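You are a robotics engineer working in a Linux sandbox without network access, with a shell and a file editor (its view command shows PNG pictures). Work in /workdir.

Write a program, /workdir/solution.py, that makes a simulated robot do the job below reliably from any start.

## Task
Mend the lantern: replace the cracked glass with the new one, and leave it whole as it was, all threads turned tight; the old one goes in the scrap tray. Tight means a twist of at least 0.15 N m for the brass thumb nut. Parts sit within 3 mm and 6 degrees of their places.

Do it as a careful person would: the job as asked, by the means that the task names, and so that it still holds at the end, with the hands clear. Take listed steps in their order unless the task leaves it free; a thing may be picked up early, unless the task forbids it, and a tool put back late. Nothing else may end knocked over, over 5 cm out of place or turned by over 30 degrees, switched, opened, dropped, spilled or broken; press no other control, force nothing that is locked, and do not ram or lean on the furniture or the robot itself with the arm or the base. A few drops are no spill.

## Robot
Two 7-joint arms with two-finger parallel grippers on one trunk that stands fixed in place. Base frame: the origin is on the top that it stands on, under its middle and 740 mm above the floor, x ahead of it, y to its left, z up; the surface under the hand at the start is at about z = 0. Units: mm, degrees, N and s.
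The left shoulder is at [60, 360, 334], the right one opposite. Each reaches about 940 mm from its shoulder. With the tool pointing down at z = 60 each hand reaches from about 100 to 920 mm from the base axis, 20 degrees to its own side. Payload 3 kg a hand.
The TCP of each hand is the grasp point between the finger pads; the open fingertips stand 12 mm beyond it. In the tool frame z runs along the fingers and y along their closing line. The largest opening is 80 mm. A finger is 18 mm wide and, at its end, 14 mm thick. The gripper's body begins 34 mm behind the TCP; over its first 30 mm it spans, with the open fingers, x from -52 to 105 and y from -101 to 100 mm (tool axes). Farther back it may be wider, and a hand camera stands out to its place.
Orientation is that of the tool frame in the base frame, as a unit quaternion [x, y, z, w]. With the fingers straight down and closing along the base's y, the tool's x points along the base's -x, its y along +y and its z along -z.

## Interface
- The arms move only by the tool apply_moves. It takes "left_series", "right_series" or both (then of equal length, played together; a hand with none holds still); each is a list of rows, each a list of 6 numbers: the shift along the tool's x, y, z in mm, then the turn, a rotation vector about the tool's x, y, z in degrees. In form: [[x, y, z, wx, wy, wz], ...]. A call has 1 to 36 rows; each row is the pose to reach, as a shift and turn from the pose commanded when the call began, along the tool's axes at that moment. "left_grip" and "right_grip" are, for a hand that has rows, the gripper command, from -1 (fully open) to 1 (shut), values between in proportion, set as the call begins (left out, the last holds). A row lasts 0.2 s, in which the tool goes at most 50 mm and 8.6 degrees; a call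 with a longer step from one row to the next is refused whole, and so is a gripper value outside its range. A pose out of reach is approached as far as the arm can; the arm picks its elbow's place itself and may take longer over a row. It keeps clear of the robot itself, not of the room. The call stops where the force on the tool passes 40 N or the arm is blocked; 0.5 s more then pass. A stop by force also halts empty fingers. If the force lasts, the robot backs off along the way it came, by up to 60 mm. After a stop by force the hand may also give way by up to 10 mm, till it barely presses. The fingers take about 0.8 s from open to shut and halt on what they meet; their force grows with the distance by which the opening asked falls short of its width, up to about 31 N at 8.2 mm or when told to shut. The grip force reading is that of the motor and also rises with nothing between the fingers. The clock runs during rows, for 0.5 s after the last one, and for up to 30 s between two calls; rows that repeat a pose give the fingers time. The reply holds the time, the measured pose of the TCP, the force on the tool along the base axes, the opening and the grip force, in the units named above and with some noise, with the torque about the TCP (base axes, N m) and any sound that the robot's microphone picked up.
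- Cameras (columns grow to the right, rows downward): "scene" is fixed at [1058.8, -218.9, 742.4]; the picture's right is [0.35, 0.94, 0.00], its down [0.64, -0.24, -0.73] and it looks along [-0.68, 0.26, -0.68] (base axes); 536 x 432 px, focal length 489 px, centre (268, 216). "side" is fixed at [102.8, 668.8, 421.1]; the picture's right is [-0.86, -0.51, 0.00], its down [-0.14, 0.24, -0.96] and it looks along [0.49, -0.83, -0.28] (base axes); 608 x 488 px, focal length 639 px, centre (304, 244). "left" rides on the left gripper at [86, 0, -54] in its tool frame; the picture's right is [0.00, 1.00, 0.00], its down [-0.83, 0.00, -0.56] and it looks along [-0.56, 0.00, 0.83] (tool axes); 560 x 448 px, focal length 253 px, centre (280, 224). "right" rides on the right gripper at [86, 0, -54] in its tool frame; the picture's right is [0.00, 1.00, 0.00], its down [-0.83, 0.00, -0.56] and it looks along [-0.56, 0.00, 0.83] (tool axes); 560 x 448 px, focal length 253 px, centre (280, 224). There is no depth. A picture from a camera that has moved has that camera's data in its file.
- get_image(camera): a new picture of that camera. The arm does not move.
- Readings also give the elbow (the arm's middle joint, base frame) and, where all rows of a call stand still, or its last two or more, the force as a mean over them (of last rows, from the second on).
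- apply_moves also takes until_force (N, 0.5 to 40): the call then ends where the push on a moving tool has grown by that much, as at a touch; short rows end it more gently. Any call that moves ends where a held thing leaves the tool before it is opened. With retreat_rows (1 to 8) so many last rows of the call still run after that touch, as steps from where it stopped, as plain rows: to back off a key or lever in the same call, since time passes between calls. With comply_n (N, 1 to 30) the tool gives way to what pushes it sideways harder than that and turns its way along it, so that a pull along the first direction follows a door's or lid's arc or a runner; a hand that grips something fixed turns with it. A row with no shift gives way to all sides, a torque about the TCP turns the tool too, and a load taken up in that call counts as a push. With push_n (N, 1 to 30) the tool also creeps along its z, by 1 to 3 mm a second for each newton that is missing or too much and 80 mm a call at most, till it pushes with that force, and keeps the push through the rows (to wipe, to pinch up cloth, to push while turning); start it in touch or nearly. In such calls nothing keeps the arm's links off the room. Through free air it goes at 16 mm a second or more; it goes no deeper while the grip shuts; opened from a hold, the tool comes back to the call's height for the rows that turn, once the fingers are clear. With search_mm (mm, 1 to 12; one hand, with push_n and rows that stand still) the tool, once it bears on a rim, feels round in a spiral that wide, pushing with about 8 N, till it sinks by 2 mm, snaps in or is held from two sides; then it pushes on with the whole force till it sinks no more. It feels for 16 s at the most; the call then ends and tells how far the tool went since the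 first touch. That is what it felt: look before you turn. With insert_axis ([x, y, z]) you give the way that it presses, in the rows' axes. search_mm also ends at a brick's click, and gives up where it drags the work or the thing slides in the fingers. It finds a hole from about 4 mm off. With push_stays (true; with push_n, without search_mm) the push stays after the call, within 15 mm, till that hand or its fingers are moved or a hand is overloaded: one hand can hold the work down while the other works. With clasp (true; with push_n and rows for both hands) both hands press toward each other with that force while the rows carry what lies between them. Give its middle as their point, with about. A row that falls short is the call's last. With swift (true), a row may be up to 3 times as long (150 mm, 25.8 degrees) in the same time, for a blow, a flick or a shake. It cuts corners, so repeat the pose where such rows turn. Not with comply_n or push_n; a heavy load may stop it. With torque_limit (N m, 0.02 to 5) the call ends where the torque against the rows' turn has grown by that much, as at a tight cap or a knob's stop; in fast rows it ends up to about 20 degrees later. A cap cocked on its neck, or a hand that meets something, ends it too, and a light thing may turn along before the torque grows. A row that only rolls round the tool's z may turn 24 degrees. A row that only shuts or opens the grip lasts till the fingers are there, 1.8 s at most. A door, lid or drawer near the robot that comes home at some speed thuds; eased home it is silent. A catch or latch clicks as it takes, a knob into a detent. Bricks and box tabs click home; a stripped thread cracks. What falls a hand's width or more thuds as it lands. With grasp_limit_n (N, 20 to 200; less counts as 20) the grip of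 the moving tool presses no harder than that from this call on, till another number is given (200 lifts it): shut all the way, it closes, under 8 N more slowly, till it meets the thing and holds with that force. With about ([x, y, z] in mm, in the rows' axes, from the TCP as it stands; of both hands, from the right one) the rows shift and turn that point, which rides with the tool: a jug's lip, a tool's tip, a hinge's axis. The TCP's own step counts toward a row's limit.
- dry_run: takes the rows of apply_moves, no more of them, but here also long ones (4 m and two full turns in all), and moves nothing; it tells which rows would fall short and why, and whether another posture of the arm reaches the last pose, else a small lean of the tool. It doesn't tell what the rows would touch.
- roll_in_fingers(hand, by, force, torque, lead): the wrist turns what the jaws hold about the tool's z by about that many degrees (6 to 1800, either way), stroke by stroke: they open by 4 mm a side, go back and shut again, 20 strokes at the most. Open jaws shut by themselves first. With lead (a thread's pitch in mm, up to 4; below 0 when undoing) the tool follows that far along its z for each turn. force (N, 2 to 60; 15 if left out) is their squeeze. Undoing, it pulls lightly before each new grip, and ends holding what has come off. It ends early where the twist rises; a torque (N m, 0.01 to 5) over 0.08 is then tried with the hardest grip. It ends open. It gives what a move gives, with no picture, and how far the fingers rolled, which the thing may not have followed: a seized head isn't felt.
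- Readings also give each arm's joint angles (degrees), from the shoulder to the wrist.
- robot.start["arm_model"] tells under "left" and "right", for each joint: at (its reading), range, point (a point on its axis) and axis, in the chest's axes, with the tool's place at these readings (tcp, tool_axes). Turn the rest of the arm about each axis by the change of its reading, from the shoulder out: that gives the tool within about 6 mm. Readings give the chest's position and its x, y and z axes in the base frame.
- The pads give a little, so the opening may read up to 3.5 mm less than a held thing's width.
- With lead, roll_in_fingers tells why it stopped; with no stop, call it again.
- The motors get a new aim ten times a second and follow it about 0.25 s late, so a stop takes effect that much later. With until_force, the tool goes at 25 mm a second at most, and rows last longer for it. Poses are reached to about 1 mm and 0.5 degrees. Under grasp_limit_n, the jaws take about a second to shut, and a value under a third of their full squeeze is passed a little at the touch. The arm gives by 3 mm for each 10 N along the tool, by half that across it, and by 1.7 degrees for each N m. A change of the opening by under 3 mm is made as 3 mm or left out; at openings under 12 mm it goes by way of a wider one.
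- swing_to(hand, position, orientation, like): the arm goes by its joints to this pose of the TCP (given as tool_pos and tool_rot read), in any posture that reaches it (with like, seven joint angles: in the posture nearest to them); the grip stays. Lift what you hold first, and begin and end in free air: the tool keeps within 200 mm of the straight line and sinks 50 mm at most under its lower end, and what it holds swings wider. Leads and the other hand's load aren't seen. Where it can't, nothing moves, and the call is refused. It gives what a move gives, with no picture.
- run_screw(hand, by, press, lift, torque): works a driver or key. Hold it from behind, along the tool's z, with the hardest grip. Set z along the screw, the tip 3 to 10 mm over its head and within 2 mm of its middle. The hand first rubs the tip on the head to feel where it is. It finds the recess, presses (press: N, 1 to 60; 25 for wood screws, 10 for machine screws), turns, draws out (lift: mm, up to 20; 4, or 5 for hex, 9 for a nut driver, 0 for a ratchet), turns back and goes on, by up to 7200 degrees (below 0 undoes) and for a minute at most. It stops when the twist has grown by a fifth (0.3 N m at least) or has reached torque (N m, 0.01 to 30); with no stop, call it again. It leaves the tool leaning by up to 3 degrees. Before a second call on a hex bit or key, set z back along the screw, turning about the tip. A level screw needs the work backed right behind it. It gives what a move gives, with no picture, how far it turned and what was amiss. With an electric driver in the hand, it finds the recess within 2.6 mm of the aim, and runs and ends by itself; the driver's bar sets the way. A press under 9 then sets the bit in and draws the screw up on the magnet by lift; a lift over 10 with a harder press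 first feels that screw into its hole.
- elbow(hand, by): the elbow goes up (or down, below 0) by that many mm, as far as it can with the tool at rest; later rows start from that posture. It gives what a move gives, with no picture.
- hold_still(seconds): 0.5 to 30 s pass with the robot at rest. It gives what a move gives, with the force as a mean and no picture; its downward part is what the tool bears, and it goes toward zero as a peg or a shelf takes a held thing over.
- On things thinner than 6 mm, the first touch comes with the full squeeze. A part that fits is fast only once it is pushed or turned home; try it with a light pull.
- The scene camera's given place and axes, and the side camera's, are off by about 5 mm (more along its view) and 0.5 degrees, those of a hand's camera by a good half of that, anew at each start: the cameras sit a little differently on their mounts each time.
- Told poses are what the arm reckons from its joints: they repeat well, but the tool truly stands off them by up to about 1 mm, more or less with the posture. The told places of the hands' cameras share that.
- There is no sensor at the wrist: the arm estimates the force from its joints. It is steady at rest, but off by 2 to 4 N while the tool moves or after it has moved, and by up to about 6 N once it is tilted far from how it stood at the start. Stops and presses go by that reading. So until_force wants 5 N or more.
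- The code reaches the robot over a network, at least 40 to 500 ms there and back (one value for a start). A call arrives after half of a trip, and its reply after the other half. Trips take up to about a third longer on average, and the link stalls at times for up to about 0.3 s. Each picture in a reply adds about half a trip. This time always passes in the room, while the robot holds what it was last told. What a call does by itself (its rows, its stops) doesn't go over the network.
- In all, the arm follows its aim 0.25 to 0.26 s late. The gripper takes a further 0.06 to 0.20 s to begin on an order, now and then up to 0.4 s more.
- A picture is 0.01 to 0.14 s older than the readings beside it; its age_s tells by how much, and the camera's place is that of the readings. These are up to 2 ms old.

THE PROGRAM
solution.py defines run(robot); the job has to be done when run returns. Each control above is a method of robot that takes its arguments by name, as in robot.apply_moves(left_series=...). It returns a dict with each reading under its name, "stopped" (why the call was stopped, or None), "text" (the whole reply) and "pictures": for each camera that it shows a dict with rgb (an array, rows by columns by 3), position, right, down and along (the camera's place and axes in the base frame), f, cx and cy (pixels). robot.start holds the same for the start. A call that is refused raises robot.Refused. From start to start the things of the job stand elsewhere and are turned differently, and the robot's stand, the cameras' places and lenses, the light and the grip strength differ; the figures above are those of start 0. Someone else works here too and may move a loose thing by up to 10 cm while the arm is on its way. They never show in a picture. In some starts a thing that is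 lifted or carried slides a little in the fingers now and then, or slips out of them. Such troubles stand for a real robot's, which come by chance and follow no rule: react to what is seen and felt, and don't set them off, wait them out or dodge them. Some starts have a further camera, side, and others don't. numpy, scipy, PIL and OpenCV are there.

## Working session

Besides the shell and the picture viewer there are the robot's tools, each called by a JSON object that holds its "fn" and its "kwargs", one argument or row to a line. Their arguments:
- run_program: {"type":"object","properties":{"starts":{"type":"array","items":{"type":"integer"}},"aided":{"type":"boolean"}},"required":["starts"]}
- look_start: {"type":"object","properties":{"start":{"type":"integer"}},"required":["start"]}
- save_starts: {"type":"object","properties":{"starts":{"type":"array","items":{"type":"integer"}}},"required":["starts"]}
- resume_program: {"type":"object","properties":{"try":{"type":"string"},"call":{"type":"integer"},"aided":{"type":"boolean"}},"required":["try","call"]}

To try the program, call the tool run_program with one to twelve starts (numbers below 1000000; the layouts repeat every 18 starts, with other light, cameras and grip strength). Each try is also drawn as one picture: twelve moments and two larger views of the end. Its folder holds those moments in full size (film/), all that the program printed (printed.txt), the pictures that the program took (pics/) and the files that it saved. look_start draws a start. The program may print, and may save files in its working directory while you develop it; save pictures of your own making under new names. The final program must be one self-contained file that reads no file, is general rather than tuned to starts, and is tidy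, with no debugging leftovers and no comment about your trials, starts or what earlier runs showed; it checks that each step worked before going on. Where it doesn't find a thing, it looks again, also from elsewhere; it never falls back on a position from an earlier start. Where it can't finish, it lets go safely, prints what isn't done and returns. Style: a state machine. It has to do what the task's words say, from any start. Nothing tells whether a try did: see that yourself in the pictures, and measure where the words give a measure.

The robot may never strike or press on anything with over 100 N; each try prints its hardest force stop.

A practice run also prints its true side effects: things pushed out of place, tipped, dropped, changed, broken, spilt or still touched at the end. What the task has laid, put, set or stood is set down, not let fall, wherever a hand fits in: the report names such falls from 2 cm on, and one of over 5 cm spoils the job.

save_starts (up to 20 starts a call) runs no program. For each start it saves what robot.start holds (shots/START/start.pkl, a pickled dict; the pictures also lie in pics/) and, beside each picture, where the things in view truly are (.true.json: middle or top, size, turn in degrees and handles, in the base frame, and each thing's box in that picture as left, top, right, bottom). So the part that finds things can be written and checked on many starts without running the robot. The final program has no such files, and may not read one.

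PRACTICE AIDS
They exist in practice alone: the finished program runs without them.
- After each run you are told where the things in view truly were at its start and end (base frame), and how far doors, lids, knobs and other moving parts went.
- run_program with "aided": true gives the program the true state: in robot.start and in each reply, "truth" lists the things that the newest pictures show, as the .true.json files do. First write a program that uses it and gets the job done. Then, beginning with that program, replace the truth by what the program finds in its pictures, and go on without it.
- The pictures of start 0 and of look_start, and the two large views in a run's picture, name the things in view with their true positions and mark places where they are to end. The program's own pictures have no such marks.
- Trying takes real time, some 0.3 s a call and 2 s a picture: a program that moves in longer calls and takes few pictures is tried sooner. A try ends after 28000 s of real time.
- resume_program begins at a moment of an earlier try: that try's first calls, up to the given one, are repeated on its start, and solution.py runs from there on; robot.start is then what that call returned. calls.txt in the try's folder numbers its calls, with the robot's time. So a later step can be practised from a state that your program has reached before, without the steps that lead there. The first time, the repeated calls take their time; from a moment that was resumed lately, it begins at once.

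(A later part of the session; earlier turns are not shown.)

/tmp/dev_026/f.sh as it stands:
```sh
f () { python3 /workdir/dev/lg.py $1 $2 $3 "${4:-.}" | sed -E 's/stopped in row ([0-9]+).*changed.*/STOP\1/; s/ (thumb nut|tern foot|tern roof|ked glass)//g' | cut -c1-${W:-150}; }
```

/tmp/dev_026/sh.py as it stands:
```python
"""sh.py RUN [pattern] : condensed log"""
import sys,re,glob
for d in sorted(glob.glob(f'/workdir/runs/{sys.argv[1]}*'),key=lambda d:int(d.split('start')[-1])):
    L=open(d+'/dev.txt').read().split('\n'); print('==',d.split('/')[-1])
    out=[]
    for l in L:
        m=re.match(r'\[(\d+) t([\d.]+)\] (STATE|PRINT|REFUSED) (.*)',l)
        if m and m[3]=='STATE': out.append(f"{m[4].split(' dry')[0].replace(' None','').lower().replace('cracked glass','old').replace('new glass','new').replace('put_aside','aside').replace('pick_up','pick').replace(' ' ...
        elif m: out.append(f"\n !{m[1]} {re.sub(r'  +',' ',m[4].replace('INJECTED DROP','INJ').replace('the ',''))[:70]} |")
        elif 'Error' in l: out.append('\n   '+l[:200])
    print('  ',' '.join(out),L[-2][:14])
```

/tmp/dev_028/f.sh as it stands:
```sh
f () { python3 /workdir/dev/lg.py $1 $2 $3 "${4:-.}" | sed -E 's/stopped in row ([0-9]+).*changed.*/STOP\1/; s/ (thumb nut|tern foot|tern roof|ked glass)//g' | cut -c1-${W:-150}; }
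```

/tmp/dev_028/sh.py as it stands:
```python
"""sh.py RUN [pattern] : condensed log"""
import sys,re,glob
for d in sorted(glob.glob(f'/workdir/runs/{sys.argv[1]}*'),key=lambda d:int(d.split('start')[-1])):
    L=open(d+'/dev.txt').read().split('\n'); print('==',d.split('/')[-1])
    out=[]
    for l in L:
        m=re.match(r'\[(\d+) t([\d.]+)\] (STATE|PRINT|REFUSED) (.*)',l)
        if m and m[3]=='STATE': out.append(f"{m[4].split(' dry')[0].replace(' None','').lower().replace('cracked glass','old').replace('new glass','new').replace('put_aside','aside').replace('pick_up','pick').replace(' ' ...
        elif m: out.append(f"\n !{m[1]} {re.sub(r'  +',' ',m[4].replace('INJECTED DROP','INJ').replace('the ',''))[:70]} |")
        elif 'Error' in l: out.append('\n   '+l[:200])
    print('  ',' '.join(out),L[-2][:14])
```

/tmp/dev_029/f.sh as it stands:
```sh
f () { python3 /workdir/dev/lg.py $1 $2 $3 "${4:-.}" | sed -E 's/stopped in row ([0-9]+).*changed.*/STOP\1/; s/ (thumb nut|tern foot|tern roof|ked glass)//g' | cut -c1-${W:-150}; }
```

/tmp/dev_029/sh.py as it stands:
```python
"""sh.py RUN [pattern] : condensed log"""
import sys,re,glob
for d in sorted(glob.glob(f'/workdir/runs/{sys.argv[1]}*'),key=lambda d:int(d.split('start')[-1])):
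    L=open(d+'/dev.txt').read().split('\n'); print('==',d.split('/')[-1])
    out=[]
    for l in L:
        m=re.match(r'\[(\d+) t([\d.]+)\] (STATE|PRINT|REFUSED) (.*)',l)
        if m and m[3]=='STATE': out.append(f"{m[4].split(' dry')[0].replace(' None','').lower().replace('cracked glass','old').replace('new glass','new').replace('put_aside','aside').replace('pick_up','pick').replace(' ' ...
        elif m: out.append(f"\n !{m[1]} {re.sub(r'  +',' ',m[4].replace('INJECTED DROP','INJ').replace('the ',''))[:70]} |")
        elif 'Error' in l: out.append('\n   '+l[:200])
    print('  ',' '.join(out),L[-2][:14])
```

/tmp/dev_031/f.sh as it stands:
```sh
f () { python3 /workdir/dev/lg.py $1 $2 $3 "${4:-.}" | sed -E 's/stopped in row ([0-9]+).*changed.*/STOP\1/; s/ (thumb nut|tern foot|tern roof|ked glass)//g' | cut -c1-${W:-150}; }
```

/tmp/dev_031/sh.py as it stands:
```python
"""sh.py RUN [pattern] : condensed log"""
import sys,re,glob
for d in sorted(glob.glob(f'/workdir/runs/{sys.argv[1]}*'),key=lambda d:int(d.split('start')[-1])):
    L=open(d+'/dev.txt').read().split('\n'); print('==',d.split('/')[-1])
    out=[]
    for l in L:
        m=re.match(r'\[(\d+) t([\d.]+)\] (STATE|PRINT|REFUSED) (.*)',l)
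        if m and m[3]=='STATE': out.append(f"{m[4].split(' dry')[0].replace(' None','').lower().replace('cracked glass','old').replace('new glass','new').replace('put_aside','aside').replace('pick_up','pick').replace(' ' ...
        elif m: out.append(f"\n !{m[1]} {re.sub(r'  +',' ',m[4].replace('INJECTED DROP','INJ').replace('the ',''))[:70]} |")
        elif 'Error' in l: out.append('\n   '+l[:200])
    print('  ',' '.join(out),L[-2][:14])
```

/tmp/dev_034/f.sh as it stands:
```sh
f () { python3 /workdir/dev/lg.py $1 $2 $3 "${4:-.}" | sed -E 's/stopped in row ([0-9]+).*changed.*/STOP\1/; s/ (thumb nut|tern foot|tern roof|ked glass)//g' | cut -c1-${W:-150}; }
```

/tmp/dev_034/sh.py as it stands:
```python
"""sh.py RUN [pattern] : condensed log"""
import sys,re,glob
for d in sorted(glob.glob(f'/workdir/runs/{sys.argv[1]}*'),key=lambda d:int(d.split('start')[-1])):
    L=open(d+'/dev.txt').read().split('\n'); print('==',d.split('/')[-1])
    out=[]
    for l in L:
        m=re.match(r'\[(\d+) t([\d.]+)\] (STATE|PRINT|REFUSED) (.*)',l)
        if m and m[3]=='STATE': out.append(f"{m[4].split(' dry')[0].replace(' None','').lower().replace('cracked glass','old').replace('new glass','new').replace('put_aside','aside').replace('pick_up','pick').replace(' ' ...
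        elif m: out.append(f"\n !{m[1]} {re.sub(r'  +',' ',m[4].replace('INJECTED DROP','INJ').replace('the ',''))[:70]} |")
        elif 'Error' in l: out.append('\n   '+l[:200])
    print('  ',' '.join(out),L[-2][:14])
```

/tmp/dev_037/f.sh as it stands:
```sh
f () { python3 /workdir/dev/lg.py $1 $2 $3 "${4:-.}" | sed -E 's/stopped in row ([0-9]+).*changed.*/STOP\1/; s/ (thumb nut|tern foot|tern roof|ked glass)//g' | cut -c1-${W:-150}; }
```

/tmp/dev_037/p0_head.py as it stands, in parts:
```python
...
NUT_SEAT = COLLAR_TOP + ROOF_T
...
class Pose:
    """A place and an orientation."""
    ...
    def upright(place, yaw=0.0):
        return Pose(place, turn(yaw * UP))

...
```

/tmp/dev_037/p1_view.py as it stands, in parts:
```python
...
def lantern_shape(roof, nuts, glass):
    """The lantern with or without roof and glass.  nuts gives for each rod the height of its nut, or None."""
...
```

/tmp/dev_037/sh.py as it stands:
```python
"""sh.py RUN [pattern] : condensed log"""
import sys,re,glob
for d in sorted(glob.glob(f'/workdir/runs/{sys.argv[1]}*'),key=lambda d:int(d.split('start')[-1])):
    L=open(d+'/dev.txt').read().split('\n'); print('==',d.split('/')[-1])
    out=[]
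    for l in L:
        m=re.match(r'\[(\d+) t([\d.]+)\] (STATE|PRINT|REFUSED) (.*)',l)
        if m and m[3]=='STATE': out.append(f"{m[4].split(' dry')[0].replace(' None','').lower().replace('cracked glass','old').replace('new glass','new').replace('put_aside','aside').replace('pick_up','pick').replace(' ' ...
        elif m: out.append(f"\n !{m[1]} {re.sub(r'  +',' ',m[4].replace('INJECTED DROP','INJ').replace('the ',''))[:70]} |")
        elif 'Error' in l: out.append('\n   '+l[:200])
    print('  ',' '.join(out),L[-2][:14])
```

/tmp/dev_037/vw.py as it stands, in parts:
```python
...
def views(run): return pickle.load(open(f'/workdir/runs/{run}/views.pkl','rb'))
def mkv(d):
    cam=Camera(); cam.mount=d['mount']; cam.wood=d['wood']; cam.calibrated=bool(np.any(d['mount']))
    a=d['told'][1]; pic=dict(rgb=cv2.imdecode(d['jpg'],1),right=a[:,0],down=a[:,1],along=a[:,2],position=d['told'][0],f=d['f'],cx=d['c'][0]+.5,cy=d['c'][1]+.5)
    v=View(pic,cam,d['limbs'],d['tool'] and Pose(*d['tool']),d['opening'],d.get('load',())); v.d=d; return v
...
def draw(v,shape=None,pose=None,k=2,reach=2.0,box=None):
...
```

```bash
cd /workdir; . dev/f.sh; n=$(grep -n "INJECTED yaw" runs/039_start434/dev.txt | head -1 | sed -E 's/.*:\[([0-9]+) .*/\1/'); echo $n; W=170 f 039_start434 $n $((n+75)) | head -90
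```

```text
1255
[1255] r 4 [552.8 77.7 211.9] y-266.2 tilt0.0 e-37 F[-0.2, 2.1, -0.1] Tz0.06 w32.7 g0.0 
[1255] PRINT INJECTED yaw -210.65023769256177 
[1255] STATE PUT_BACK None dry 94 real 3050 cpu 44 
[1257] r 21 G0.03 [518. 120.4 241. ] y-140.5 tilt0.1 e-4 F[0.3, -0.3, 0.5] Tz-0.03 w38.4 g0.1 
[1258] fit LANTERN [231] [517.4 120.7 0. ] y-230.4 t0.0 d[-0.3 -0.1 0. ] s0.58 ok [517.0, 120.0, 71.0] y130.0 t0 
[1259] r 2 [517.1 120.4 241. ] y-140.6 tilt0.1 e-4 F[0.4, 0.1, 0.6] Tz-0.07 w38.4 g0.0 
[1260] r 2 [517.2 120.4 240.9] y-140.1 tilt0.1 e-4 F[0.5, 0.0, 0.5] Tz-0.07 w38.4 g0.0 
[1261] r 2 [517.9 121.2 241.4] y-140.6 tilt0.4 e-4 F[-0.2, 0.9, 0.9] Tz0.08 w38.4 g0.0 
[1262] r 16 {'until_force': 7.0} [517.6 120.8 165.8] y-140.6 tilt0.5 e-2 F[-0.3, 0.9, 0.6] Tz0.17 w38.4 g0.1 
[1263] fit LANTERN [232] [517.4 120.5 0. ] y-230.3 t0.0 d[-0. -0.2 0. ] s0.23 BAD [517.0, 120.0, 71.0] y130.0 t0 
[1263] best_fit 7 of 17 
[1263] fit LANTERN [232] [517.3 120.5 0. ] y-230.3 t0.0 d[ 2.4 -7.7 0. ] s0.23 BAD [517.0, 120.0, 71.0] y130.0 t0 
[1263] PRINT PUT_BACK: the lantern is not where it was 
[1264] r 1 G-0.2 [517.7 120.7 166.3] y-140.6 tilt0.4 e-2 F[-0.2, 1.0, 0.7] Tz0.1 w48.6 g0.1 
[1266] r 17 {'until_force': 15.0} [574.6 177.3 176.8] y-140.6 tilt0.6 e-4 F[-2.2, 1.0, 0.2] Tz0.04 w48.6 g0.0 
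[1266] STATE LOOK_AGAIN None dry 96 real 3063 cpu 44 
[1268] r 34 G-1.0 [434.4 31.7 449.6] y46.4 tilt0.1 e7 F[0.4, 1.3, 1.6] Tz0.1 w79.4 g0.1 
[1271] r 13 G-1.0 [416.8 185.5 450.6] y-33.5 tilt0.4 e-25 F[-0.4, 0.7, 1.1] Tz-0.05 w79.4 g0.1 
[1274] r 23 G-1.0 [588.9 22.6 449.7] y-233.6 tilt0.5 e-14 F[-1.6, 1.7, 0.1] Tz0.13 w79.4 g0.0 
[1275] fit LANTERN [233, 234, 235] [517.7 120.9 0. ] y-230.5 t0.0 d[0.3 0.2 0. ] s0.95 ok 
[1275] STATE PUT_BACK None dry 99 real 3075 cpu 45 
[1277] r 22 G0.03 [517.9 120.5 241.6] y39.5 tilt0.3 e-39 F[-0.6, 2.0, 1.1] Tz0.2 w39.1 g0.0 
[1278] fit LANTERN [236] [517.7 121.3 0. ] y-230.5 t0.0 d[0. 0.3 0. ] s0.77 ok [517.0, 120.0, 71.0] y130.0 t0 
[1279] r 2 [518.1 121.5 240.4] y39.5 tilt0.3 e-40 F[-0.3, 1.6, 1.1] Tz0.11 w39.1 g0.0 
[1280] r 2 [516.9 121.4 241.3] y39.5 tilt0.3 e-40 F[-0.3, 1.7, 0.3] Tz0.13 w39.1 g0.1 
[1281] r 2 [518.1 121.5 241.3] y39.5 tilt0.3 e-39 F[-0.4, 1.8, 0.1] Tz0.06 w39.1 g0.1 
[1282] r 16 {'until_force': 7.0} [518.1 121.2 165.9] y39.5 tilt0.3 e-48 F[0.1, 1.2, 0.8] Tz0.13 w39.1 g0.2 
[1283] fit LANTERN [237] [517.5 120.8 0. ] y-230.4 t0.0 d[-0.1 -0.4 0. ] s0.22 BAD [517.0, 120.0, 71.0] y130.0 t0 
[1283] best_fit 8 of 17 
[1283] fit LANTERN [237] [517.5 120.8 0. ] y-230.4 t0.0 d[-5.2 7.1 0. ] s0.25 BAD [517.0, 120.0, 71.0] y130.0 t0 
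[1283] PRINT PUT_BACK: the lantern is not where it was 
[1284] r 1 G-0.2 [517.9 121.3 165.8] y39.6 tilt0.1 e-47 F[-0.3, 0.9, 0.8] Tz0.06 w49.0 g0.1 
[1286] r 17 {'until_force': 15.0} [438.3 120.5 176.2] y39.6 tilt0.1 e-38 F[-0.2, 2.0, -0.1] Tz-0.16 w49.0 g0.0 
[1286] STATE LOOK_AGAIN None dry 101 real 3089 cpu 45 
[1288] r 16 G-1.0 [422.6 -13.6 449.6] y44.2 tilt0.2 e27 F[-1.0, 1.5, 0.2] Tz0.1 w80.2 g0.1 
[1291] r 13 G-1.0 [411. 141.2 450.2] y-35.9 tilt0.5 e-11 F[-0.3, 1.3, -0.8] Tz0.04 w80.2 g0.0 
[1294] r 23 G-1.0 [575.7 -29.1 449.7] y-236.0 tilt0.5 e-11 F[-1.2, 3.3, -1.4] Tz0.01 w80.2 g0.0 
[1295] fit LANTERN [238, 239, 240] [517.6 121.1 0. ] y-230.4 t0.0 d[-0.1 -0.2 0. ] s0.94 ok 
[1295] STATE PUT_BACK None dry 104 real 3100 cpu 46 
[1297] r 23 G0.03 [517.4 120.6 241.4] y-140.4 tilt0.2 e-2 F[0.3, 0.7, 0.1] Tz-0.02 w38.4 g0.0 
[1298] fit LANTERN [241] [517.5 120.8 0. ] y-230.4 t0.0 d[-0.1 -0.3 0. ] s0.56 ok [517.0, 120.0, 71.0] y130.0 t0 
[1299] r 2 [517.4 120.6 241.5] y-140.4 tilt0.2 e-3 F[0.2, 0.8, 0.1] Tz-0.02 w38.4 g0.2 
[1300] r 2 [517.5 120.6 240.4] y-140.4 tilt0.2 e-2 F[0.0, 0.7, 0.9] Tz0.05 w38.4 g0.0 
[1301] r 2 [517.7 120.7 240.5] y-140.3 tilt0.4 e-2 F[0.2, 0.4, 0.3] Tz0.12 w38.4 g0.1 
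[1302] r 16 {'until_force': 7.0} [517.4 120.6 165.8] y-140.3 tilt0.4 e-4 F[-0.8, 0.6, 0.8] Tz0.08 w38.4 g0.0 
[1303] fit LANTERN [242] [517.7 120.5 0. ] y-230.4 t0.0 d[ 0.2 -0.3 0. ] s0.19 BAD [517.0, 120.0, 71.0] y130.0 t0 
[1303] best_fit 7 of 17 
[1303] fit LANTERN [242] [517.7 120.6 0. ] y-230.4 t0.0 d[ 2.7 -7.8 0. ] s0.23 BAD [517.0, 120.0, 71.0] y130.0 t0 
[1303] PRINT PUT_BACK: the lantern is not where it was 
[1304] r 1 G-0.2 [517.3 120.8 166.1] y-140.3 tilt0.3 e-5 F[-0.7, 0.6, 1.1] Tz0.08 w48.3 g0.1 
[1306] r 17 {'until_force': 15.0} [573.8 177.3 175.5] y-140.3 tilt0.4 e-2 F[-2.3, 0.7, 0.1] Tz0.1 w48.3 g0.0 
[1306] STATE LOOK_AGAIN None dry 106 real 3113 cpu 46 
[1308] r 34 G-1.0 [476.7 59.7 450.2] y45.4 tilt0.3 e-11 F[-0.9, 0.8, 0.4] Tz-0.07 w80.2 g0.2 
[1311] r 14 G-1.0 [462.6 213.5 450.7] y-34.4 tilt0.1 e-36 F[-0.2, 0.8, -0.1] Tz-0.06 w80.2 g0.1 
[1314] r 23 G-1.0 [631. 47.2 449.8] y-234.8 tilt0.4 e-18 F[0.0, 1.1, 0.5] Tz0.02 w80.2 g0.0 
[1315] fit LANTERN [243, 244, 245] [517.5 120.9 0. ] y-230.5 t0.0 d[-0. 0.1 0. ] s0.95 ok 
[1315] STATE PUT_BACK None dry 109 real 3126 cpu 47 
[1317] r 22 G0.03 [518.2 121.2 241.4] y39.5 tilt0.3 e-51 F[-0.4, 1.3, 1.8] Tz0.12 w39.1 g0.1 
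[1318] fit LANTERN [246] [517.5 121.1 0. ] y-230.5 t0.0 d[0. 0.1 0. ] s0.76 ok [517.0, 120.0, 71.0] y130.0 t0 
[1319] r 2 [517.7 121.1 241. ] y39.5 tilt0.2 e-51 F[0.2, 0.4, 1.0] Tz0.03 w39.1 g0.1 
[1320] r 16 {'until_force': 7.0} [517.7 121. 165.8] y39.5 tilt0.3 e-56 F[-0.7, 1.7, 0.7] Tz0.02 w39.1 g0.0 
[1321] fit LANTERN [247] [517.4 120.7 0. ] y-230.4 t0.0 d[-0.1 -0.3 0. ] s0.19 BAD [517.0, 120.0, 71.0] y130.0 t0 
[1321] best_fit 7 of 17 
[1321] fit LANTERN [247] [517.4 120.7 0. ] y-230.4 t0.0 d[-0.1 7.1 0. ] s0.19 BAD [517.0, 120.0, 71.0] y130.0 t0 
[1321] PRINT PUT_BACK: the lantern is not where it was 
[1322] r 1 G-0.2 [517.7 121.2 166.1] y39.5 tilt0.2 e-56 F[-0.8, 1.6, 0.6] Tz0.02 w49.0 g0.1 
[1324] r 17 {'until_force': 15.0} [437. 120.7 175.7] y39.5 tilt0.2 e-50 F[0.2, 2.0, 0.7] Tz0.04 w49.0 g0.1 
[1324] STATE LOOK_AGAIN None dry 111 real 3138 cpu 47 
[1326] r 15 G-1.0 [392.7 44.2 449.4] y50.4 tilt0.3 e21 F[0.0, 1.6, -0.2] Tz-0.05 w80.2 g0.1 
[1329] r 14 G-1.0 [364.5 196.4 450. ] y-29.4 tilt0.3 e-24 F[0.3, 1.9, -0.6] Tz-0.01 w80.2 g0.0 
```

```bash
cd /workdir; . dev/f.sh; n=$(grep -n "INJECTED yaw" runs/039_start275/dev.txt | head -1 | sed -E 's/.*:\[([0-9]+) .*/\1/'); echo $n; W=170 f 039_start275 $n $((n+30)) | head -40
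```

```text
1178
[1178] r 4 [409.8 -79.5 211.6] y-259.0 tilt0.2 e-15 F[0.1, -1.1, -1.8] Tz-0.09 w31.9 g0.0 
[1178] PRINT INJECTED yaw -207.25827189676002 
[1178] STATE PUT_BACK None dry 68 real 2738 cpu 29 
[1180] r 13 G0.03 [372. -39.2 241. ] y43.3 tilt0.3 e-34 F[1.2, -2.7, -1.2] Tz0.14 w38.9 g0.0 
[1181] fit LANTERN [205] [372.5 -38.9 0. ] y-227.4 t0.0 d[-0.1 0.3 0. ] s0.35 ok [374.0, -40.0, 71.0] y132.0 t0 
[1182] r 2 [372. -39.1 240.9] y42.5 tilt0.2 e-33 F[0.4, -2.8, -1.5] Tz0.15 w38.9 g0.1 
[1183] r 2 [372.8 -38.7 240.7] y42.5 tilt0.4 e-32 F[0.2, -1.8, 0.4] Tz0.1 w38.9 g0.2 
[1184] r 2 [372.7 -38.8 241.9] y43.1 tilt0.3 e-33 F[0.0, -2.2, -0.5] Tz0.02 w38.9 g0.1 
[1185] r 16 {'until_force': 7.0} [372.9 -39.1 166.5] y42.9 tilt0.2 e-1 F[1.4, -1.1, 1.1] Tz0.17 w38.9 g0.1 
[1186] fit LANTERN [206] [373. -38.8 0. ] y-227.3 t0.0 d[0.4 0.1 0. ] s0.16 BAD [374.0, -40.0, 71.0] y132.0 t0 
[1186] best_fit 6 of 17 
[1186] fit LANTERN [206] [373. -38.9 0. ] y-227.3 t0.0 d[ 7.9 -4.9 0. ] s0.19 BAD [374.0, -40.0, 71.0] y132.0 t0 
[1186] PRINT PUT_BACK: the lantern is not where it was 
[1187] r 1 G-0.2 [372.8 -39.2 166.2] y42.9 tilt0.2 e-0 F[1.3, -1.1, 1.1] Tz0.17 w49.0 g0.2 
[1189] r 2 {'until_force': 15.0} [372.8 -39.3 176. ] y42.9 tilt0.2 e-6 F[0.8, -2.7, -0.1] Tz-0.05 w49.0 g0.0 
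[1189] STATE LOOK_AGAIN None dry 70 real 2748 cpu 30 
[1191] r 13 G-1.0 [373.5 -38.8 450.5] y45.6 tilt0.1 e-62 F[1.0, -1.2, -0.8] Tz-0.1 w79.9 g0.1 
[1194] r 14 G-1.0 [276.6 33.5 450.1] y-34.2 tilt0.0 e-133 F[0.3, -2.5, 0.8] Tz0.08 w79.9 g0.0 
[1195] r 0 {'hand': 'right', 'by': 300.0} [276.5 33.2 450.2] y-34.2 tilt0.2 e-35 F[0.1, -1.3, 0.0] Tz0.08 w79.9 g0.0 ['right hand out of reach, approached as far as the a
[1198] r 24 G-1.0 [ 447.7 -134.2 449.5] y-234.2 tilt0.2 e45 F[-0.6, -2.1, -0.8] Tz0.1 w79.9 g0.1 
[1199] fit LANTERN [207, 208, 209] [372.1 -38. 0. ] y-227.1 t0.0 d[-0.4 0.9 0. ] s0.84 ok 
[1199] STATE PUT_BACK None dry 73 real 2760 cpu 30 
[1201] r 24 G0.03 [371.9 -38.3 241.2] y-137.4 tilt0.2 e27 F[0.6, -2.1, -0.3] Tz0.14 w39.1 g0.1 
[1202] fit LANTERN [210] [372.4 -38.9 0. ] y-227.1 t0.0 d[ 0.3 -0.9 0. ] s0.40 ok [374.0, -40.0, 71.0] y132.0 t0 
[1203] r 2 [373.1 -38.8 241.2] y-136.9 tilt0.3 e27 F[-0.2, -1.3, -0.7] Tz0.19 w39.1 g0.0 
[1204] r 2 [372.1 -39.5 240.4] y-136.9 tilt0.2 e27 F[0.6, -0.2, -0.7] Tz0.05 w39.1 g0.0 
[1205] r 2 [372.3 -38.5 241.4] y-136.9 tilt0.2 e28 F[0.6, -2.2, 0.0] Tz0.03 w39.1 g0.0 
[1206] r 16 {'until_force': 7.0} [372.4 -38.9 165.8] y-136.9 tilt0.3 e1 F[1.2, -2.6, 1.4] Tz0.07 w39.1 g0.0 
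[1207] fit LANTERN [211] [372.4 -39.6 0. ] y-227.0 t0.0 d[ 0. -0.7 0. ] s0.19 BAD [374.0, -40.0, 71.0] y132.0 t0 
[1207] best_fit 6 of 17 
[1207] fit LANTERN [211] [372.4 -39.5 0. ] y-226.9 t0.0 d[ 0. -8.1 0. ] s0.19 BAD [374.0, -40.0, 71.0] y132.0 t0 
[1207] PRINT PUT_BACK: the lantern is not where it was 
[1208] r 1 G-0.2 [372.4 -38.9 166.1] y-137.4 tilt0.2 e1 F[0.7, -2.1, 1.4] Tz0.1 w49.2 g0.0 
```

```bash
cd /workdir; grep -n "def lantern_shape" -B42 -A28 dev/p2_find.py | head -150; wc -l dev/p*.py /tmp/final_036.py
```

```text
   130 dev/p0_head.py
   308 dev/p1_view.py
   249 dev/p2_find.py
   316 dev/p3_arm.py
   460 dev/p4_place.py
   770 dev/p5_job.py
   126 dev/p9_dev.py
  2134 /tmp/final_036.py
  4493 total
```

```bash
cd /workdir; cat dev/vw.py | head -60; cat dev/sn.py | head -50
```

```text
import sys,pickle,glob; sys.path.insert(0,'/workdir/dev')
from mont import *
exec(''.join(open(f).read() for f in sorted(glob.glob('/workdir/dev/p[0-8]_*.py'))))
np.set_printoptions(precision=1,suppress=True,linewidth=200)
def views(run): return pickle.load(open(f'/workdir/runs/{run}/views.pkl','rb'))
def mkv(d):
    cam=Camera(); cam.mount=d['mount']; cam.wood=d['wood']; cam.calibrated=bool(np.any(d['mount']))
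    a=d['told'][1]; pic=dict(rgb=cv2.imdecode(d['jpg'],1),right=a[:,0],down=a[:,1],along=a[:,2],position=d['told'][0],f=d['f'],cx=d['c'][0]+.5,cy=d['c'][1]+.5)
    v=View(pic,cam,d['limbs'],d['tool'] and Pose(*d['tool']),d['opening'],d.get('load',())); v.d=d; return v
def tr(d,name): return [x for x in d['truth'] or [] if x['name']==name]
def draw(v,shape=None,pose=None,k=2,reach=2.0,box=None):
    im=cv2.resize((v.rgb*(0.6+0.4*v.map('open')[...,None])).astype('u1'),None,fx=k,fy=k,interpolation=cv2.INTER_CUBIC)
    if shape:
        e=find_edges(v,shape,pose,None,reach)
        if e:
            P=v.project(pose(e[0])); ok=e[3]&(abs(((P-e[1])*e[2]).sum(-1))<e[4])
            for p,q,o,f in zip(P,e[1],ok,e[3]):
                cv2.circle(im,tuple(((p+.5)*k).astype(int)),1,(0,255,0) if o else (255,0,0) if f else (0,0,255),-1)
    return im if box is None else im[box[1]*k:box[3]*k,box[0]*k:box[2]*k]
import sys; sys.path.insert(0,"/workdir/dev")
from vw import *
import io
def snap(run,call):
    class U(pickle.Unpickler):
        def persistent_load(s,k): return globals()[k]
    j=Job.__new__(Job); j.__dict__.update(U(io.BytesIO(pickle.load(open(f'/workdir/runs/{run}/snaps.pkl','rb'))[call])).load()); return j
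class Stop(Exception): pass
def offline(j):
    """dry runs always succeed; the first move raises Stop(path)"""
    for a in j.arms:
        a.reaches=lambda poses:len(poses); a.raise_elbow=lambda:None
        def play(poses,*x,a=a,**k): raise Stop(a.side,poses)
        a.play=play; a.park=lambda p,a=a:setattr(a,'parked',p)
```

```bash
cd /workdir; grep -n "def lantern_shape" -B48 -A22 dev/p1_view.py dev/p0_head.py | cut -d- -f3- | cut -c1-170 | head -120; cat > /tmp/a.py <<'E'
import sys; sys.path.insert(0,'/workdir/dev')
from vw import *
ims=[]
for run,n,p,y in (('039_start434',232,(517.4,120.5,0),-230.3),('039_start275',205,(372.5,-38.9,0),-227.4),('039_start275',206,(373,-38.8,0),-227.3)):
    v=mkv(views(run)[n]); ims.append(draw(v,lantern_shape(True,[NUT_SEAT]*2,True),Pose.upright(p,y),k=1))
cv2.imwrite('/tmp/a.png',np.hstack(ims)[:,:,::-1])
E
python3 /tmp/a.py
```

```text
def learn_wood(views, place):
    """Takes the table's colour from round a place on it, in views of one camera.  Farther off, the floor may pass for it."""
    colours = []
    for view in views:
        pixels = view.project(grid(place, 160.0, 5.0))
        columns, rows = pixels[view.read("open", pixels) > 0.99].astype(int).T
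        colours.append(log_colour(view.rgb)[rows, columns])
        view.maps = {}
    if sum(map(len, colours)) > 500:
        views[0].camera.wood = wood_colour(np.concatenate(colours))


def share(views, name, points):
    """For each row of points: the mean of a map over those in sight, and what part of them is in sight."""
    total = sightings = 0.0
    for view in views:
        pixels = view.project(points)
        in_sight = view.read("open", pixels)
        total = total + view.read(name, pixels) * in_sight
        sightings = sightings + in_sight
    seen = np.minimum(sightings, 1.0).mean(-1)
    return (total / np.maximum(sightings, 1.0)).mean(-1) / np.maximum(seen, 0.4), seen


# ---------------------------------------------------------------------------------- fitting outlines

# An edge belongs to an upright cylinder: its outline round both ends ("rim") or its two sides
# ("wall"), with the channel higher inside; or a stripe of any colour round its wall ("band") or on
# its top ("lip").  A solid hides what lies behind it.  A shape is taken as seen when, in each
# channel, the share of the edges in sight that match is enough; its last edge must be in sight.
Edge = namedtuple("Edge", "kind channel x radius bottom top count")
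Solid = namedtuple("Solid", "x radius bottom top")
Shape = namedtuple("Shape", "edges solids enough")
Matches = namedtuple("Matches", "points pixels normals found slack channels")
Fit = namedtuple("Fit", "pose support good")

NUT = Shape([Edge("rim", "change", 0, NUT_R, 0, NUT_H, 32), Edge("rim", "change", 0, NUT_R, NUT_H, NUT_H, 48),
             Edge("rim", "dark", 0, NUT_HOLE_R, NUT_H, NUT_H, 16)], [], 0.68)
NUT_UNDERSIDE = NUT._replace(edges=NUT.edges[:2] + [NUT.edges[2]._replace(radius=COUNTERSINK_R)])
ROD_TIP = Shape([Edge("wall", "brass", 0, ROD_R, NUT_SEAT + 2, ROD_TOP - 3, 24)], [], 0.6)
ROOF = Shape([Edge("rim", "copper", 0, ROOF_R, 0, ROOF_T, 90)]
             + [Edge("rim", "not copper", x, ROOF_HOLE_R, ROOF_T, ROOF_T, 20) for x in (-ROD_OFFSET, ROD_OFFSET)],
             [Solid(0, CHIMNEY_R + 1, 10, CHIMNEY_TOP), Solid(0, 9, CHIMNEY_TOP, ROOF_H), Solid(0, 24, 5, 10)], 0.4)
ROOF_RIM = Shape(ROOF.edges[:1], [], 0.5)
GLASS = Shape([Edge("band", "any", 0, GLASS_R, low, high, 48) for low, high in GLASS_BANDS]
              + [Edge("lip", "any", 0, GLASS_R, GLASS_H, GLASS_H, 48)], [], 0.42)


dev/p1_view.py:172:def lantern_shape(roof, nuts, glass):
    """The lantern with or without roof and glass.  nuts gives for each rod the height of its nut, or None."""
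    edges, solids = [Edge("rim", "iron", 0, FOOT_R, 0, FOOT_EDGE, 72)], [Solid(0, CANDLE_R + 2, FOOT_H, CANDLE_TOP)]
    if glass:
        solids.append(Solid(0, GLASS_R + 2, FOOT_H, COLLAR_TOP))
    if roof:
        solids += [Solid(s.x, s.radius, s.bottom + COLLAR_TOP, s.top + COLLAR_TOP) for s in ROOF.solids]
        solids.append(Solid(0, ROOF_R + 2, COLLAR_TOP, NUT_SEAT - 1))
    if nuts == [NUT_SEAT, NUT_SEAT]:
        edges.append(Edge("rim", "copper", 0, ROOF_R, COLLAR_TOP, NUT_SEAT, 60))
    for x, z in zip((ROD_OFFSET, -ROD_OFFSET), nuts):
        if z is not None:
            edges.append(Edge("rim", "brass", x, NUT_R, z + NUT_H, z + NUT_H, 40))
        elif roof:
            edges.append(ROD_TIP.edges[0]._replace(x=x))
        else:
            edges.append(Edge("rim", "brass", x, COLLAR_R, COLLAR_TOP, COLLAR_TOP, 40))
            solids.append(Solid(x, ROD_R + 0.5, COLLAR_TOP + 1, ROD_TOP))
    return Shape(edges, solids, 0.35 if roof else 0.27)


def outline(edge, eye):
    """Points of an edge as seen from an eye, with tangents and the way outward (a stripe's half width)."""
```

View /tmp/a.png

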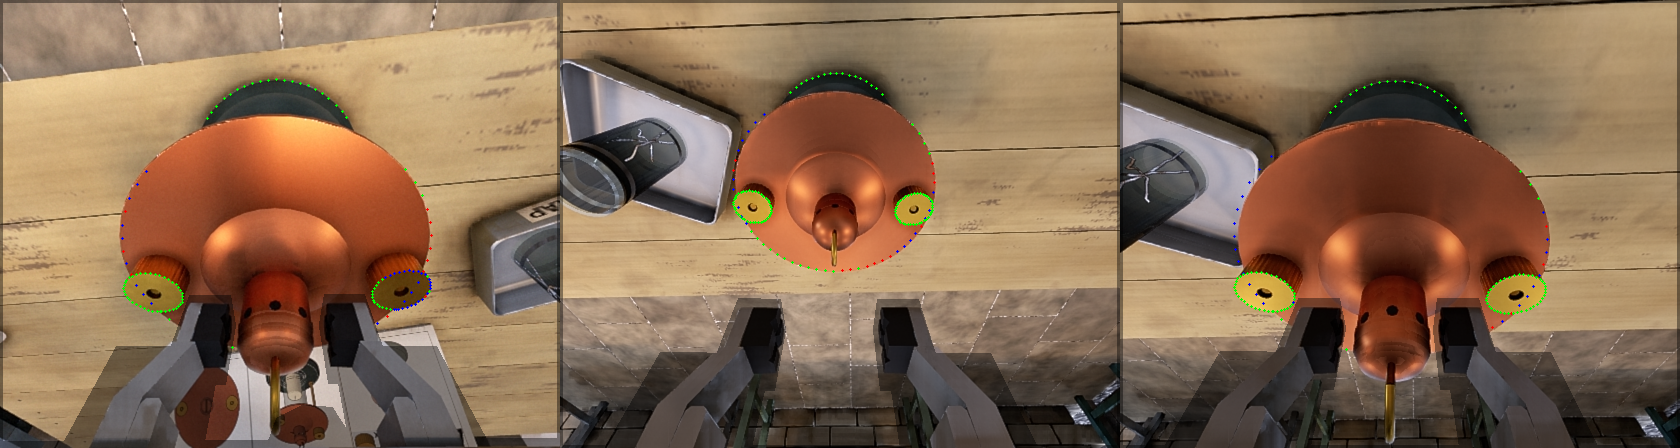

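```bash
cd /workdir; for s in 434 421 439; do python3 dev/sh.py 039_start$s | cut -c1-260 | head -32; done
```

```text
== 039_start434
   survey@0 unscrew:nut@25 
 !161 INJ beside [373.9 -38.1 175. ] | 
 !161 UNSCREW: nut left fingers | search:nut@164 
 !182 noted nut TABLE [374. -37.3 6. ] tilt 0 axis 0 thumb nut [498.0, -73.0 | make_room:nut@182 search:nut@198 
 !216 noted nut TABLE [374. -37.3 6. ] tilt 0 axis 0 thumb nut [592.0, -39.0 | pick:nut@216 aside:nut@227 put_back@237 unscrew:nut@255 aside:nut@381 pick:roof@390 aside:roof@403 pick:old@412 scrap:old@426 pick:new@436 seat_glass:new@448 pick:roof@459 seat_roof
 !801 A nut is tight: it bore 0.43 N m. | pick:nut@805 set_nut:nut@819 
 !832 INJ beside [ 448.3 -113.8 175. ] | 
 !832 SET_NUT: nut left fingers | search:nut@835 
 !853 noted nut TABLE [ 446.9 -112.8 6. ] tilt 0 axis 0 thumb nut [447.0, -1 | make_room:nut@853 search:nut@871 
 !889 noted nut TABLE [ 447. -113.1 6. ] tilt 0 axis 0 thumb nut [447.0, -11 | pick:nut@889 aside:nut@903 
 !905 PUT_ASIDE: nut left fingers | search:nut@908 
 !926 noted nut TABLE [398.3 -16.5 6. ] tilt 0 axis 0 thumb nut [398.0, -17. | pick:nut@926 
 !926 PICK_UP: right arm finds no way | pick:nut@928 
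 !928 PICK_UP: right arm finds no way | make_room:nut@930 search:nut@948 
 !966 noted nut TABLE [398.4 -16.5 6. ] tilt 0 axis 0 thumb nut [398.0, -17. | pick:nut@966 aside:nut@978 put_back@988 
 !999 dry_run rows must be a list of 1 to 36 entries | 
 !999 PUT_BACK: lantern has no free way | put_back@1002 
 !1014 dry_run rows must be a list of 1 to 36 entries | 
 !1014 PUT_BACK: lantern has no free way | put_back@1017 
 !1030 dry_run rows must be a list of 1 to 36 entries | 
 !1030 PUT_BACK: lantern has no free way | pick:nut@1033 set_nut:nut@1045 tighten:nut@1065 
 !1251 A nut is tight: it bore 0.47 N m. | 
 !1255 INJECTED yaw -210.65023769256177 | put_back@1255 
 !1263 PUT_BACK: lantern is not where it was | look_again@1266 put_back@1275 
 !1283 PUT_BACK: lantern is not where it was | look_again@1286 put_back@1295 
 !1303 PUT_BACK: lantern is not where it was | look_again@1306 put_back@1315 
 !1321 PUT_BACK: lantern is not where it was | look_again@1324 put_back@1333 
 !1339 PUT_BACK: lantern is not where it was | look_again@1342 put_back@1351 
 !1352 Not done: lantern is not back in its place. | [1352 t2273.2]
== 039_start421
   survey@0 unscrew:nut@92 
 !224 INJ beside [316.8 373.7 175. ] | 
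 !224 UNSCREW: nut left fingers | search:nut@227 
 !275 noted nut TABLE [316.8 373.8 6. ] tilt 0 axis 0 thumb nut [317.0, 374. | make_room:nut@275 search:nut@293 
 !330 noted nut TABLE [316.8 373.9 6. ] tilt 0 axis 0 thumb nut [317.0, 374. | pick:nut@330 aside:nut@344 put_back@354 unscrew:nut@372 aside:nut@563 pick:roof@574 aside:roof@588 pick:old@599 aside:old@613 pick:old@623 scrap:old@649 pick:new@660 seat_glass:new@
 !1105 A nut is tight: it bore 0.46 N m. | pick:nut@1109 set_nut:nut@1121 
 !1146 SET_NUT: right arm did not get there: out of reach | set_nut:nut@1155 
 !1323 SET_NUT: right arm finds no way | set_nut:nut@1325 
 !1591 SET_NUT: right arm finds no way | set_nut:nut@1593 
 !1860 SET_NUT: right arm finds no way | set_nut:nut@1862 
 !2129 SET_NUT: right arm finds no way | set_nut:nut@2131 
 !2398 SET_NUT: right arm finds no way | set_nut:nut@2400 
 !2663 SET_NUT: right arm finds no way | set_nut:nut@2665 
 !2932 SET_NUT: right arm finds no way | set_nut:nut@2934 
 !2944 Not done: nut is not tight. | [2944 t2133.8]
== 039_start439
   survey@0 unscrew:nut@93 aside:nut@222 unscrew:nut@232 
 !365 UNSCREW: right arm did not get there: out of reach | 
 !368 RECOVER: nut left fingers | search:nut@368 
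 !665 noted nut ASTRAY [194.8 151.9 5.4] tilt 180 axis -90 thumb nut [201.0, | pick:nut@665 aside:nut@675 search:nut@686 
 !716 noted nut ASTRAY [ 359.3 -111.8 13.2] tilt 97 axis 157 thumb nut [201. | pick:nut@716 aside:nut@728 search:nut@736 
 !755 noted nut TABLE [ 358.2 -116.4 6. ] tilt 0 axis 0 thumb nut [201.0, -5 | pick:roof@755 aside:roof@775 
 !775 PUT_ASIDE: right arm finds no way | aside:roof@777 
 !777 PUT_ASIDE: right arm finds no way | aside:roof@779 
 !779 PUT_ASIDE: right arm finds no way | aside:roof@782 
 !782 PUT_ASIDE: right arm finds no way | aside:roof@785 
 !785 PUT_ASIDE: right arm finds no way | aside:roof@788 
 !788 PUT_ASIDE: right arm finds no way | aside:roof@791 
 !791 PUT_ASIDE: right arm finds no way | aside:roof@794 
 !794 PUT_ASIDE: right arm finds no way | aside:roof@797 
 !805 Not done: cracked glass is not in its place; new glass is not in its p | [805 t834.2] P
```

```bash
cd /workdir; . dev/f.sh; W=175 f 039_start421 1105 1170 | head -70; grep -m3 "fit LANTERN" runs/039_start421/dev.txt | cut -c1-150; grep "fit LANTERN" runs/039_start421/dev.txt | sed -n '/^\[3[4-9][0-9] /p' | cut -c1-200 | head
```

```text
[1105] r 1 G0.19 [282.5 355.1 151.4] y-117.6 tilt0.3 e99 F[-3.6, -2.5, -3.5] Tz-0.06 w32.2 g0.0 
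[1105] TWIST 0.46 
[1105] PRINT A nut is tight: it bore 0.46 N m. 
[1106] fit LANTERN [138] [239.1 319.3 0. ] y45.7 t0.0 d[-4.5 2.8 0. ] s0.94 ok [240.0, 320.0, 71.0] y-141.0 t0 
[1107] r 4 [282. 355.9 176.8] y-118.2 tilt0.3 e97 F[-2.5, -2.3, -4.8] Tz-0.22 w32.2 g0.0 
[1108] r 8 [281.8 355.9 177.2] y-169.9 tilt0.3 e82 F[-3.0, -2.3, -1.6] Tz0.02 w32.2 g0.0 
[1109] r 4 [281.5 355.4 211.6] y-169.8 tilt0.3 e80 F[-1.2, -1.0, -3.7] Tz-0.04 w32.2 g0.0 
[1109] STATE PICK_UP nut dry 356 real 2465 cpu 35 
[1111] r 19 G-0.1 [141.8 -35.2 90. ] y-210.7 tilt0.1 e-22 F[-0.7, -2.8, -3.5] Tz-0.07 w44.2 g0.0 
[1112] fit NUT [139] [137.5 -33. 0. ] y-211.0 t0.0 d[0.2 0.2 0. ] s0.97 ok [283.0, 355.0, 137.0] y-47.0 t0 | [138.0, -33.0, 6.0] y147.0 t0 
[1113] r 2 [137.3 -33.2 90. ] y-211.2 tilt0.1 e-20 F[-1.4, -1.6, -3.2] Tz-0.06 w44.2 g0.1 
[1114] r 16 {'until_force': 7.0} [137.5 -32.9 15.3] y-211.2 tilt0.1 e92 F[-1.5, -2.0, -1.0] Tz0.13 w44.2 g0.0 
[1115] fit NUT [140] [137.3 -33. 0. ] y-211.0 t0.0 d[-0.2 0. 0. ] s0.96 ok [283.0, 355.0, 137.0] y-47.0 t0 | [138.0, -33.0, 6.0] y147.0 t0 
[1116] r 2 [137.5 -32.8 15.3] y-211.2 tilt0.1 e92 F[-1.4, -2.0, -0.9] Tz0.14 w44.2 g0.0 
[1117] r 2 [137.7 -32.8 14.3] y-211.2 tilt0.1 e92 F[-1.6, -1.7, -0.6] Tz0.14 w44.2 g0.1 
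[1118] r 2 [136.9 -33.7 15.4] y-211.7 tilt0.5 e92 F[-1.4, -1.3, -0.1] Tz0.05 w44.2 g0.0 
[1119] r 1 G1.0 [136.9 -33.7 15.2] y-211.7 tilt0.5 e92 F[-1.5, -1.3, -0.2] Tz0.06 w24.0 g41.6 
[1120] r 5 {'until_force': 12.0} [136.6 -33.5 31. ] y-211.7 tilt0.5 e86 F[-1.3, 0.0, -3.2] Tz-0.12 w24.0 g42.0 
[1121] fit NUT [141] [136.3 -33.8 15.9] y-211.7 t0.7 d[-0.7 -1. 0.1] s1.00 ok [283.0, 355.0, 137.0] y-47.0 t0 | [137.0, -34.0, 22.0] y147.0 t0 
[1121] STATE SET_NUT nut dry 357 real 2484 cpu 35 
[1122] dry r 30/36 at [198. 285. 180.] y75 roll2 to [198. 285. 152.] y5 the other arm 
[1123] dry r 30/36 at [198. 285. 180.] y65 roll12 to [198. 285. 152.] y5 the other arm 
[1124] dry r 30/36 at [198. 285. 180.] y75 roll2 to [198. 285. 152.] y15 the other arm 
[1125] dry r 30/36 at [198. 285. 180.] y65 roll12 to [198. 285. 152.] y15 the other arm 
[1126] dry r 30/36 at [198. 285. 180.] y75 roll2 to [198. 285. 152.] y25 the other arm 
[1127] dry r 31/36 at [198. 285. 152.] y55 roll22 to [198. 285. 152.] y5 the other arm 
[1128] dry r 30/36 at [198. 285. 180.] y65 roll12 to [198. 285. 152.] y25 the other arm 
[1129] dry r 29/36 at [198. 285. 180.] y65 roll12 to [198. 285. 152.] y35 the other arm 
[1130] dry r 31/36 at [198. 285. 152.] y45 roll32 to [198. 285. 152.] y5 the other arm 
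[1131] dry r 31/36 at [198. 285. 152.] y55 roll22 to [198. 285. 152.] y15 the other arm 
[1132] dry r 30/36 at [198. 285. 180.] y65 roll12 to [198. 285. 152.] y35 the other arm 
[1133] dry r 22/36 at [198. 285. 212.] y45 roll32 to [198. 285. 152.] y45 the other arm 
[1135] r 36 [197.2 269.5 175.1] y11.7 tilt0.3 e82 F[-2.4, -1.6, -3.3] Tz-0.07 w24.0 g41.7 
[1136] r 6 [200.5 284.1 211.5] y5.4 tilt0.4 e108 F[-2.0, -2.9, -4.1] Tz-0.15 w24.0 g42.5 
[1137] fit LANTERN [142] [240.1 320.5 0. ] y39.2 t0.0 d[-0.1 0.3 0. ] s1.00 ok [240.0, 320.0, 71.0] y-141.0 t0 
[1138] r 4 [196.9 284.6 177.3] y5.3 tilt1.1 e127 F[-1.3, -2.3, -3.1] Tz0.13 w24.0 g42.4 
[1139] r 2 [196.9 285.9 177. ] y5.3 tilt1.1 e127 F[-2.3, -2.2, -3.5] Tz0.07 w24.0 g41.8 
[1140] r 2 [197.7 285.2 177.1] y5.7 tilt1.4 e127 F[-3.2, -1.1, -2.9] Tz0.08 w24.0 g41.8 
[1141] r 3 [197.8 285.6 177.6] y35.5 tilt1.2 e143 F[-2.3, -2.4, -1.5] Tz0.01 w24.0 g41.9 
[1143] r 3 [198.2 285.2 177.4] y5.8 tilt1.4 e127 F[-0.7, -3.5, -1.1] Tz-0.15 w24.0 g41.8 
[1144] fit NUT [144] [198.2 285.6 161.8] y5.8 t0.9 d[-0.3 -0.1 -0.4] s0.98 ok [283.0, 355.0, 137.0] y-47.0 t0 | [198.0, 285.0, 168.0] y4.0 t1 
[1144] fit ROD_TIP [143, 144] [198.3 286.4 0. ] y0.0 t0.0 d[0.8 0.6 0. ] s0.85 ok [240.0, 320.0, 71.0] y-141.0 t0 
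[1145] r 3 [198. 284.8 214.6] y5.8 tilt1.3 e125 F[-1.9, -1.2, -3.3] Tz-0.2 w24.0 g42.0 
[1146] r 3 [197.9 284.9 214.3] y5.8 tilt1.3 e125 F[-1.9, -1.2, -3.4] Tz-0.19 w24.0 g41.5 ['right hand out of reach, approached as far as the arm can: row 1 (row 1: the arm wou
[1146] PRINT SET_NUT: the right arm did not get there: out of reach 
[1147] dry r 0/1 at [198. 285. 224.] y6 roll72 to [198. 285. 224.] y6 the other arm 
[1148] dry r 0/3 at [179. 266. 218.] y6 roll73 to [141. 228. 224.] y6 the other arm 
[1149] dry r 0/3 at [179. 266. 218.] y6 roll73 to [141. 228. 224.] y6 the other arm 
[1150] dry r 0/3 at [179. 304. 218.] y6 roll74 to [141. 341. 224.] y6 the other arm 
[1151] dry r 0/3 at [171. 285. 218.] y6 roll74 to [118. 285. 224.] y6 the other arm 
[1152] dry r 0/3 at [179. 304. 218.] y6 roll74 to [141. 341. 224.] y6 the other arm 
[1153] dry r 0/3 at [171. 285. 218.] y6 roll74 to [118. 285. 224.] y6 the other arm 
[1155] r 17 {'until_force': 15.0} [197.7 204.9 224.6] y5.4 tilt0.1 e120 F[-2.0, -0.6, -2.1] Tz0.06 w24.0 g41.6 
[1155] STATE SET_NUT nut dry 378 real 2541 cpu 37 
[1156] r 0 {'hand': 'right', 'by': 300.0} [197.2 205.2 224.7] y5.4 tilt0.3 e45 F[-0.9, 0.7, -2.4] Tz0.01 w24.0 g41.7 ['right hand out of reach, approached as far as the arm ca
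[1157] dry r 16/23 at [198. 286. 180.] y59 roll19 to [198. 286. 152.] y0 the other arm 
[1158] dry r 17/23 at [198. 286. 180.] y68 roll10 to [198. 286. 152.] y0 the other arm 
[1159] dry r 16/23 at [198. 286. 180.] y61 roll17 to [198. 286. 152.] y10 the other arm 
[1160] dry r 17/23 at [198. 286. 180.] y58 roll20 to [198. 286. 152.] y0 the other arm 
[1161] dry r 16/23 at [198. 286. 180.] y54 roll24 to [198. 286. 152.] y10 the other arm 
[1162] dry r 16/23 at [198. 286. 180.] y64 roll14 to [198. 286. 152.] y20 the other arm 
[1163] dry r 18/23 at [198. 286. 152.] y48 roll30 to [198. 286. 152.] y0 the other arm 
[1164] dry r 17/23 at [198. 286. 180.] y58 roll20 to [198. 286. 152.] y10 the other arm 
[1165] dry r 16/23 at [198. 286. 180.] y56 roll22 to [198. 286. 152.] y20 the other arm 
[1166] dry r 15/23 at [198. 286. 180.] y54 roll24 to [198. 286. 152.] y30 the other arm 
[1167] dry r 18/23 at [198. 286. 152.] y38 roll40 to [198. 286. 152.] y0 the other arm 
[1168] dry r 18/23 at [198. 286. 152.] y48 roll30 to [198. 286. 152.] y10 the other arm 
[1169] dry r 17/23 at [198. 286. 180.] y58 roll20 to [198. 286. 152.] y20 the other arm 
[1170] dry r 16/23 at [198. 286. 180.] y59 roll19 to [198. 286. 152.] y30 the other arm 
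[83 t51.9]   fit LANTERN [6, 7, 8, 4, 5] [247.2 317.9   0. ] y45.0 t0.0 d[-2.8 -4.6  0. ] s0.92 ok [-2.5  0.3 -2.3 -0.  -0.4 -0.1] tern foot [247.0, 3
[95 t79.1]   fit LANTERN [12] [247.1 317.8   0. ] y45.2 t0.0 d[-0.  -0.1  0. ] s0.96 ok  tern foot [247.0, 318.0, 71.0] y-135.0 t0
[99 t83.4]   fit LANTERN [13] [246.5 317.3   0. ] y45.2 t0.0 d[-0.6 -0.5  0. ] s0.90 ok  tern foot [247.0, 318.0, 71.0] y-135.0 t0
[357 t433.5]   fit LANTERN [52] [191. 245.   0.] y45.8 t0.0 d[ 0.  -0.3  0. ] s1.00 ok  tern foot [191.0, 246.0, 71.0] y-134.0 t0
[362 t441.4]   fit LANTERN [53] [190.6 245.1   0. ] y45.4 t0.0 d[-0.4  0.1  0. ] s0.70 ok  tern foot [191.0, 246.0, 71.0] y-134.0 t0
[372 t458.4]   fit LANTERN [54] [248.  315.2   0. ] y45.6 t0.0 d[-0.6 -0.3  0. ] s0.92 ok  tern foot [248.0, 316.0, 71.0] y-134.0 t0
```

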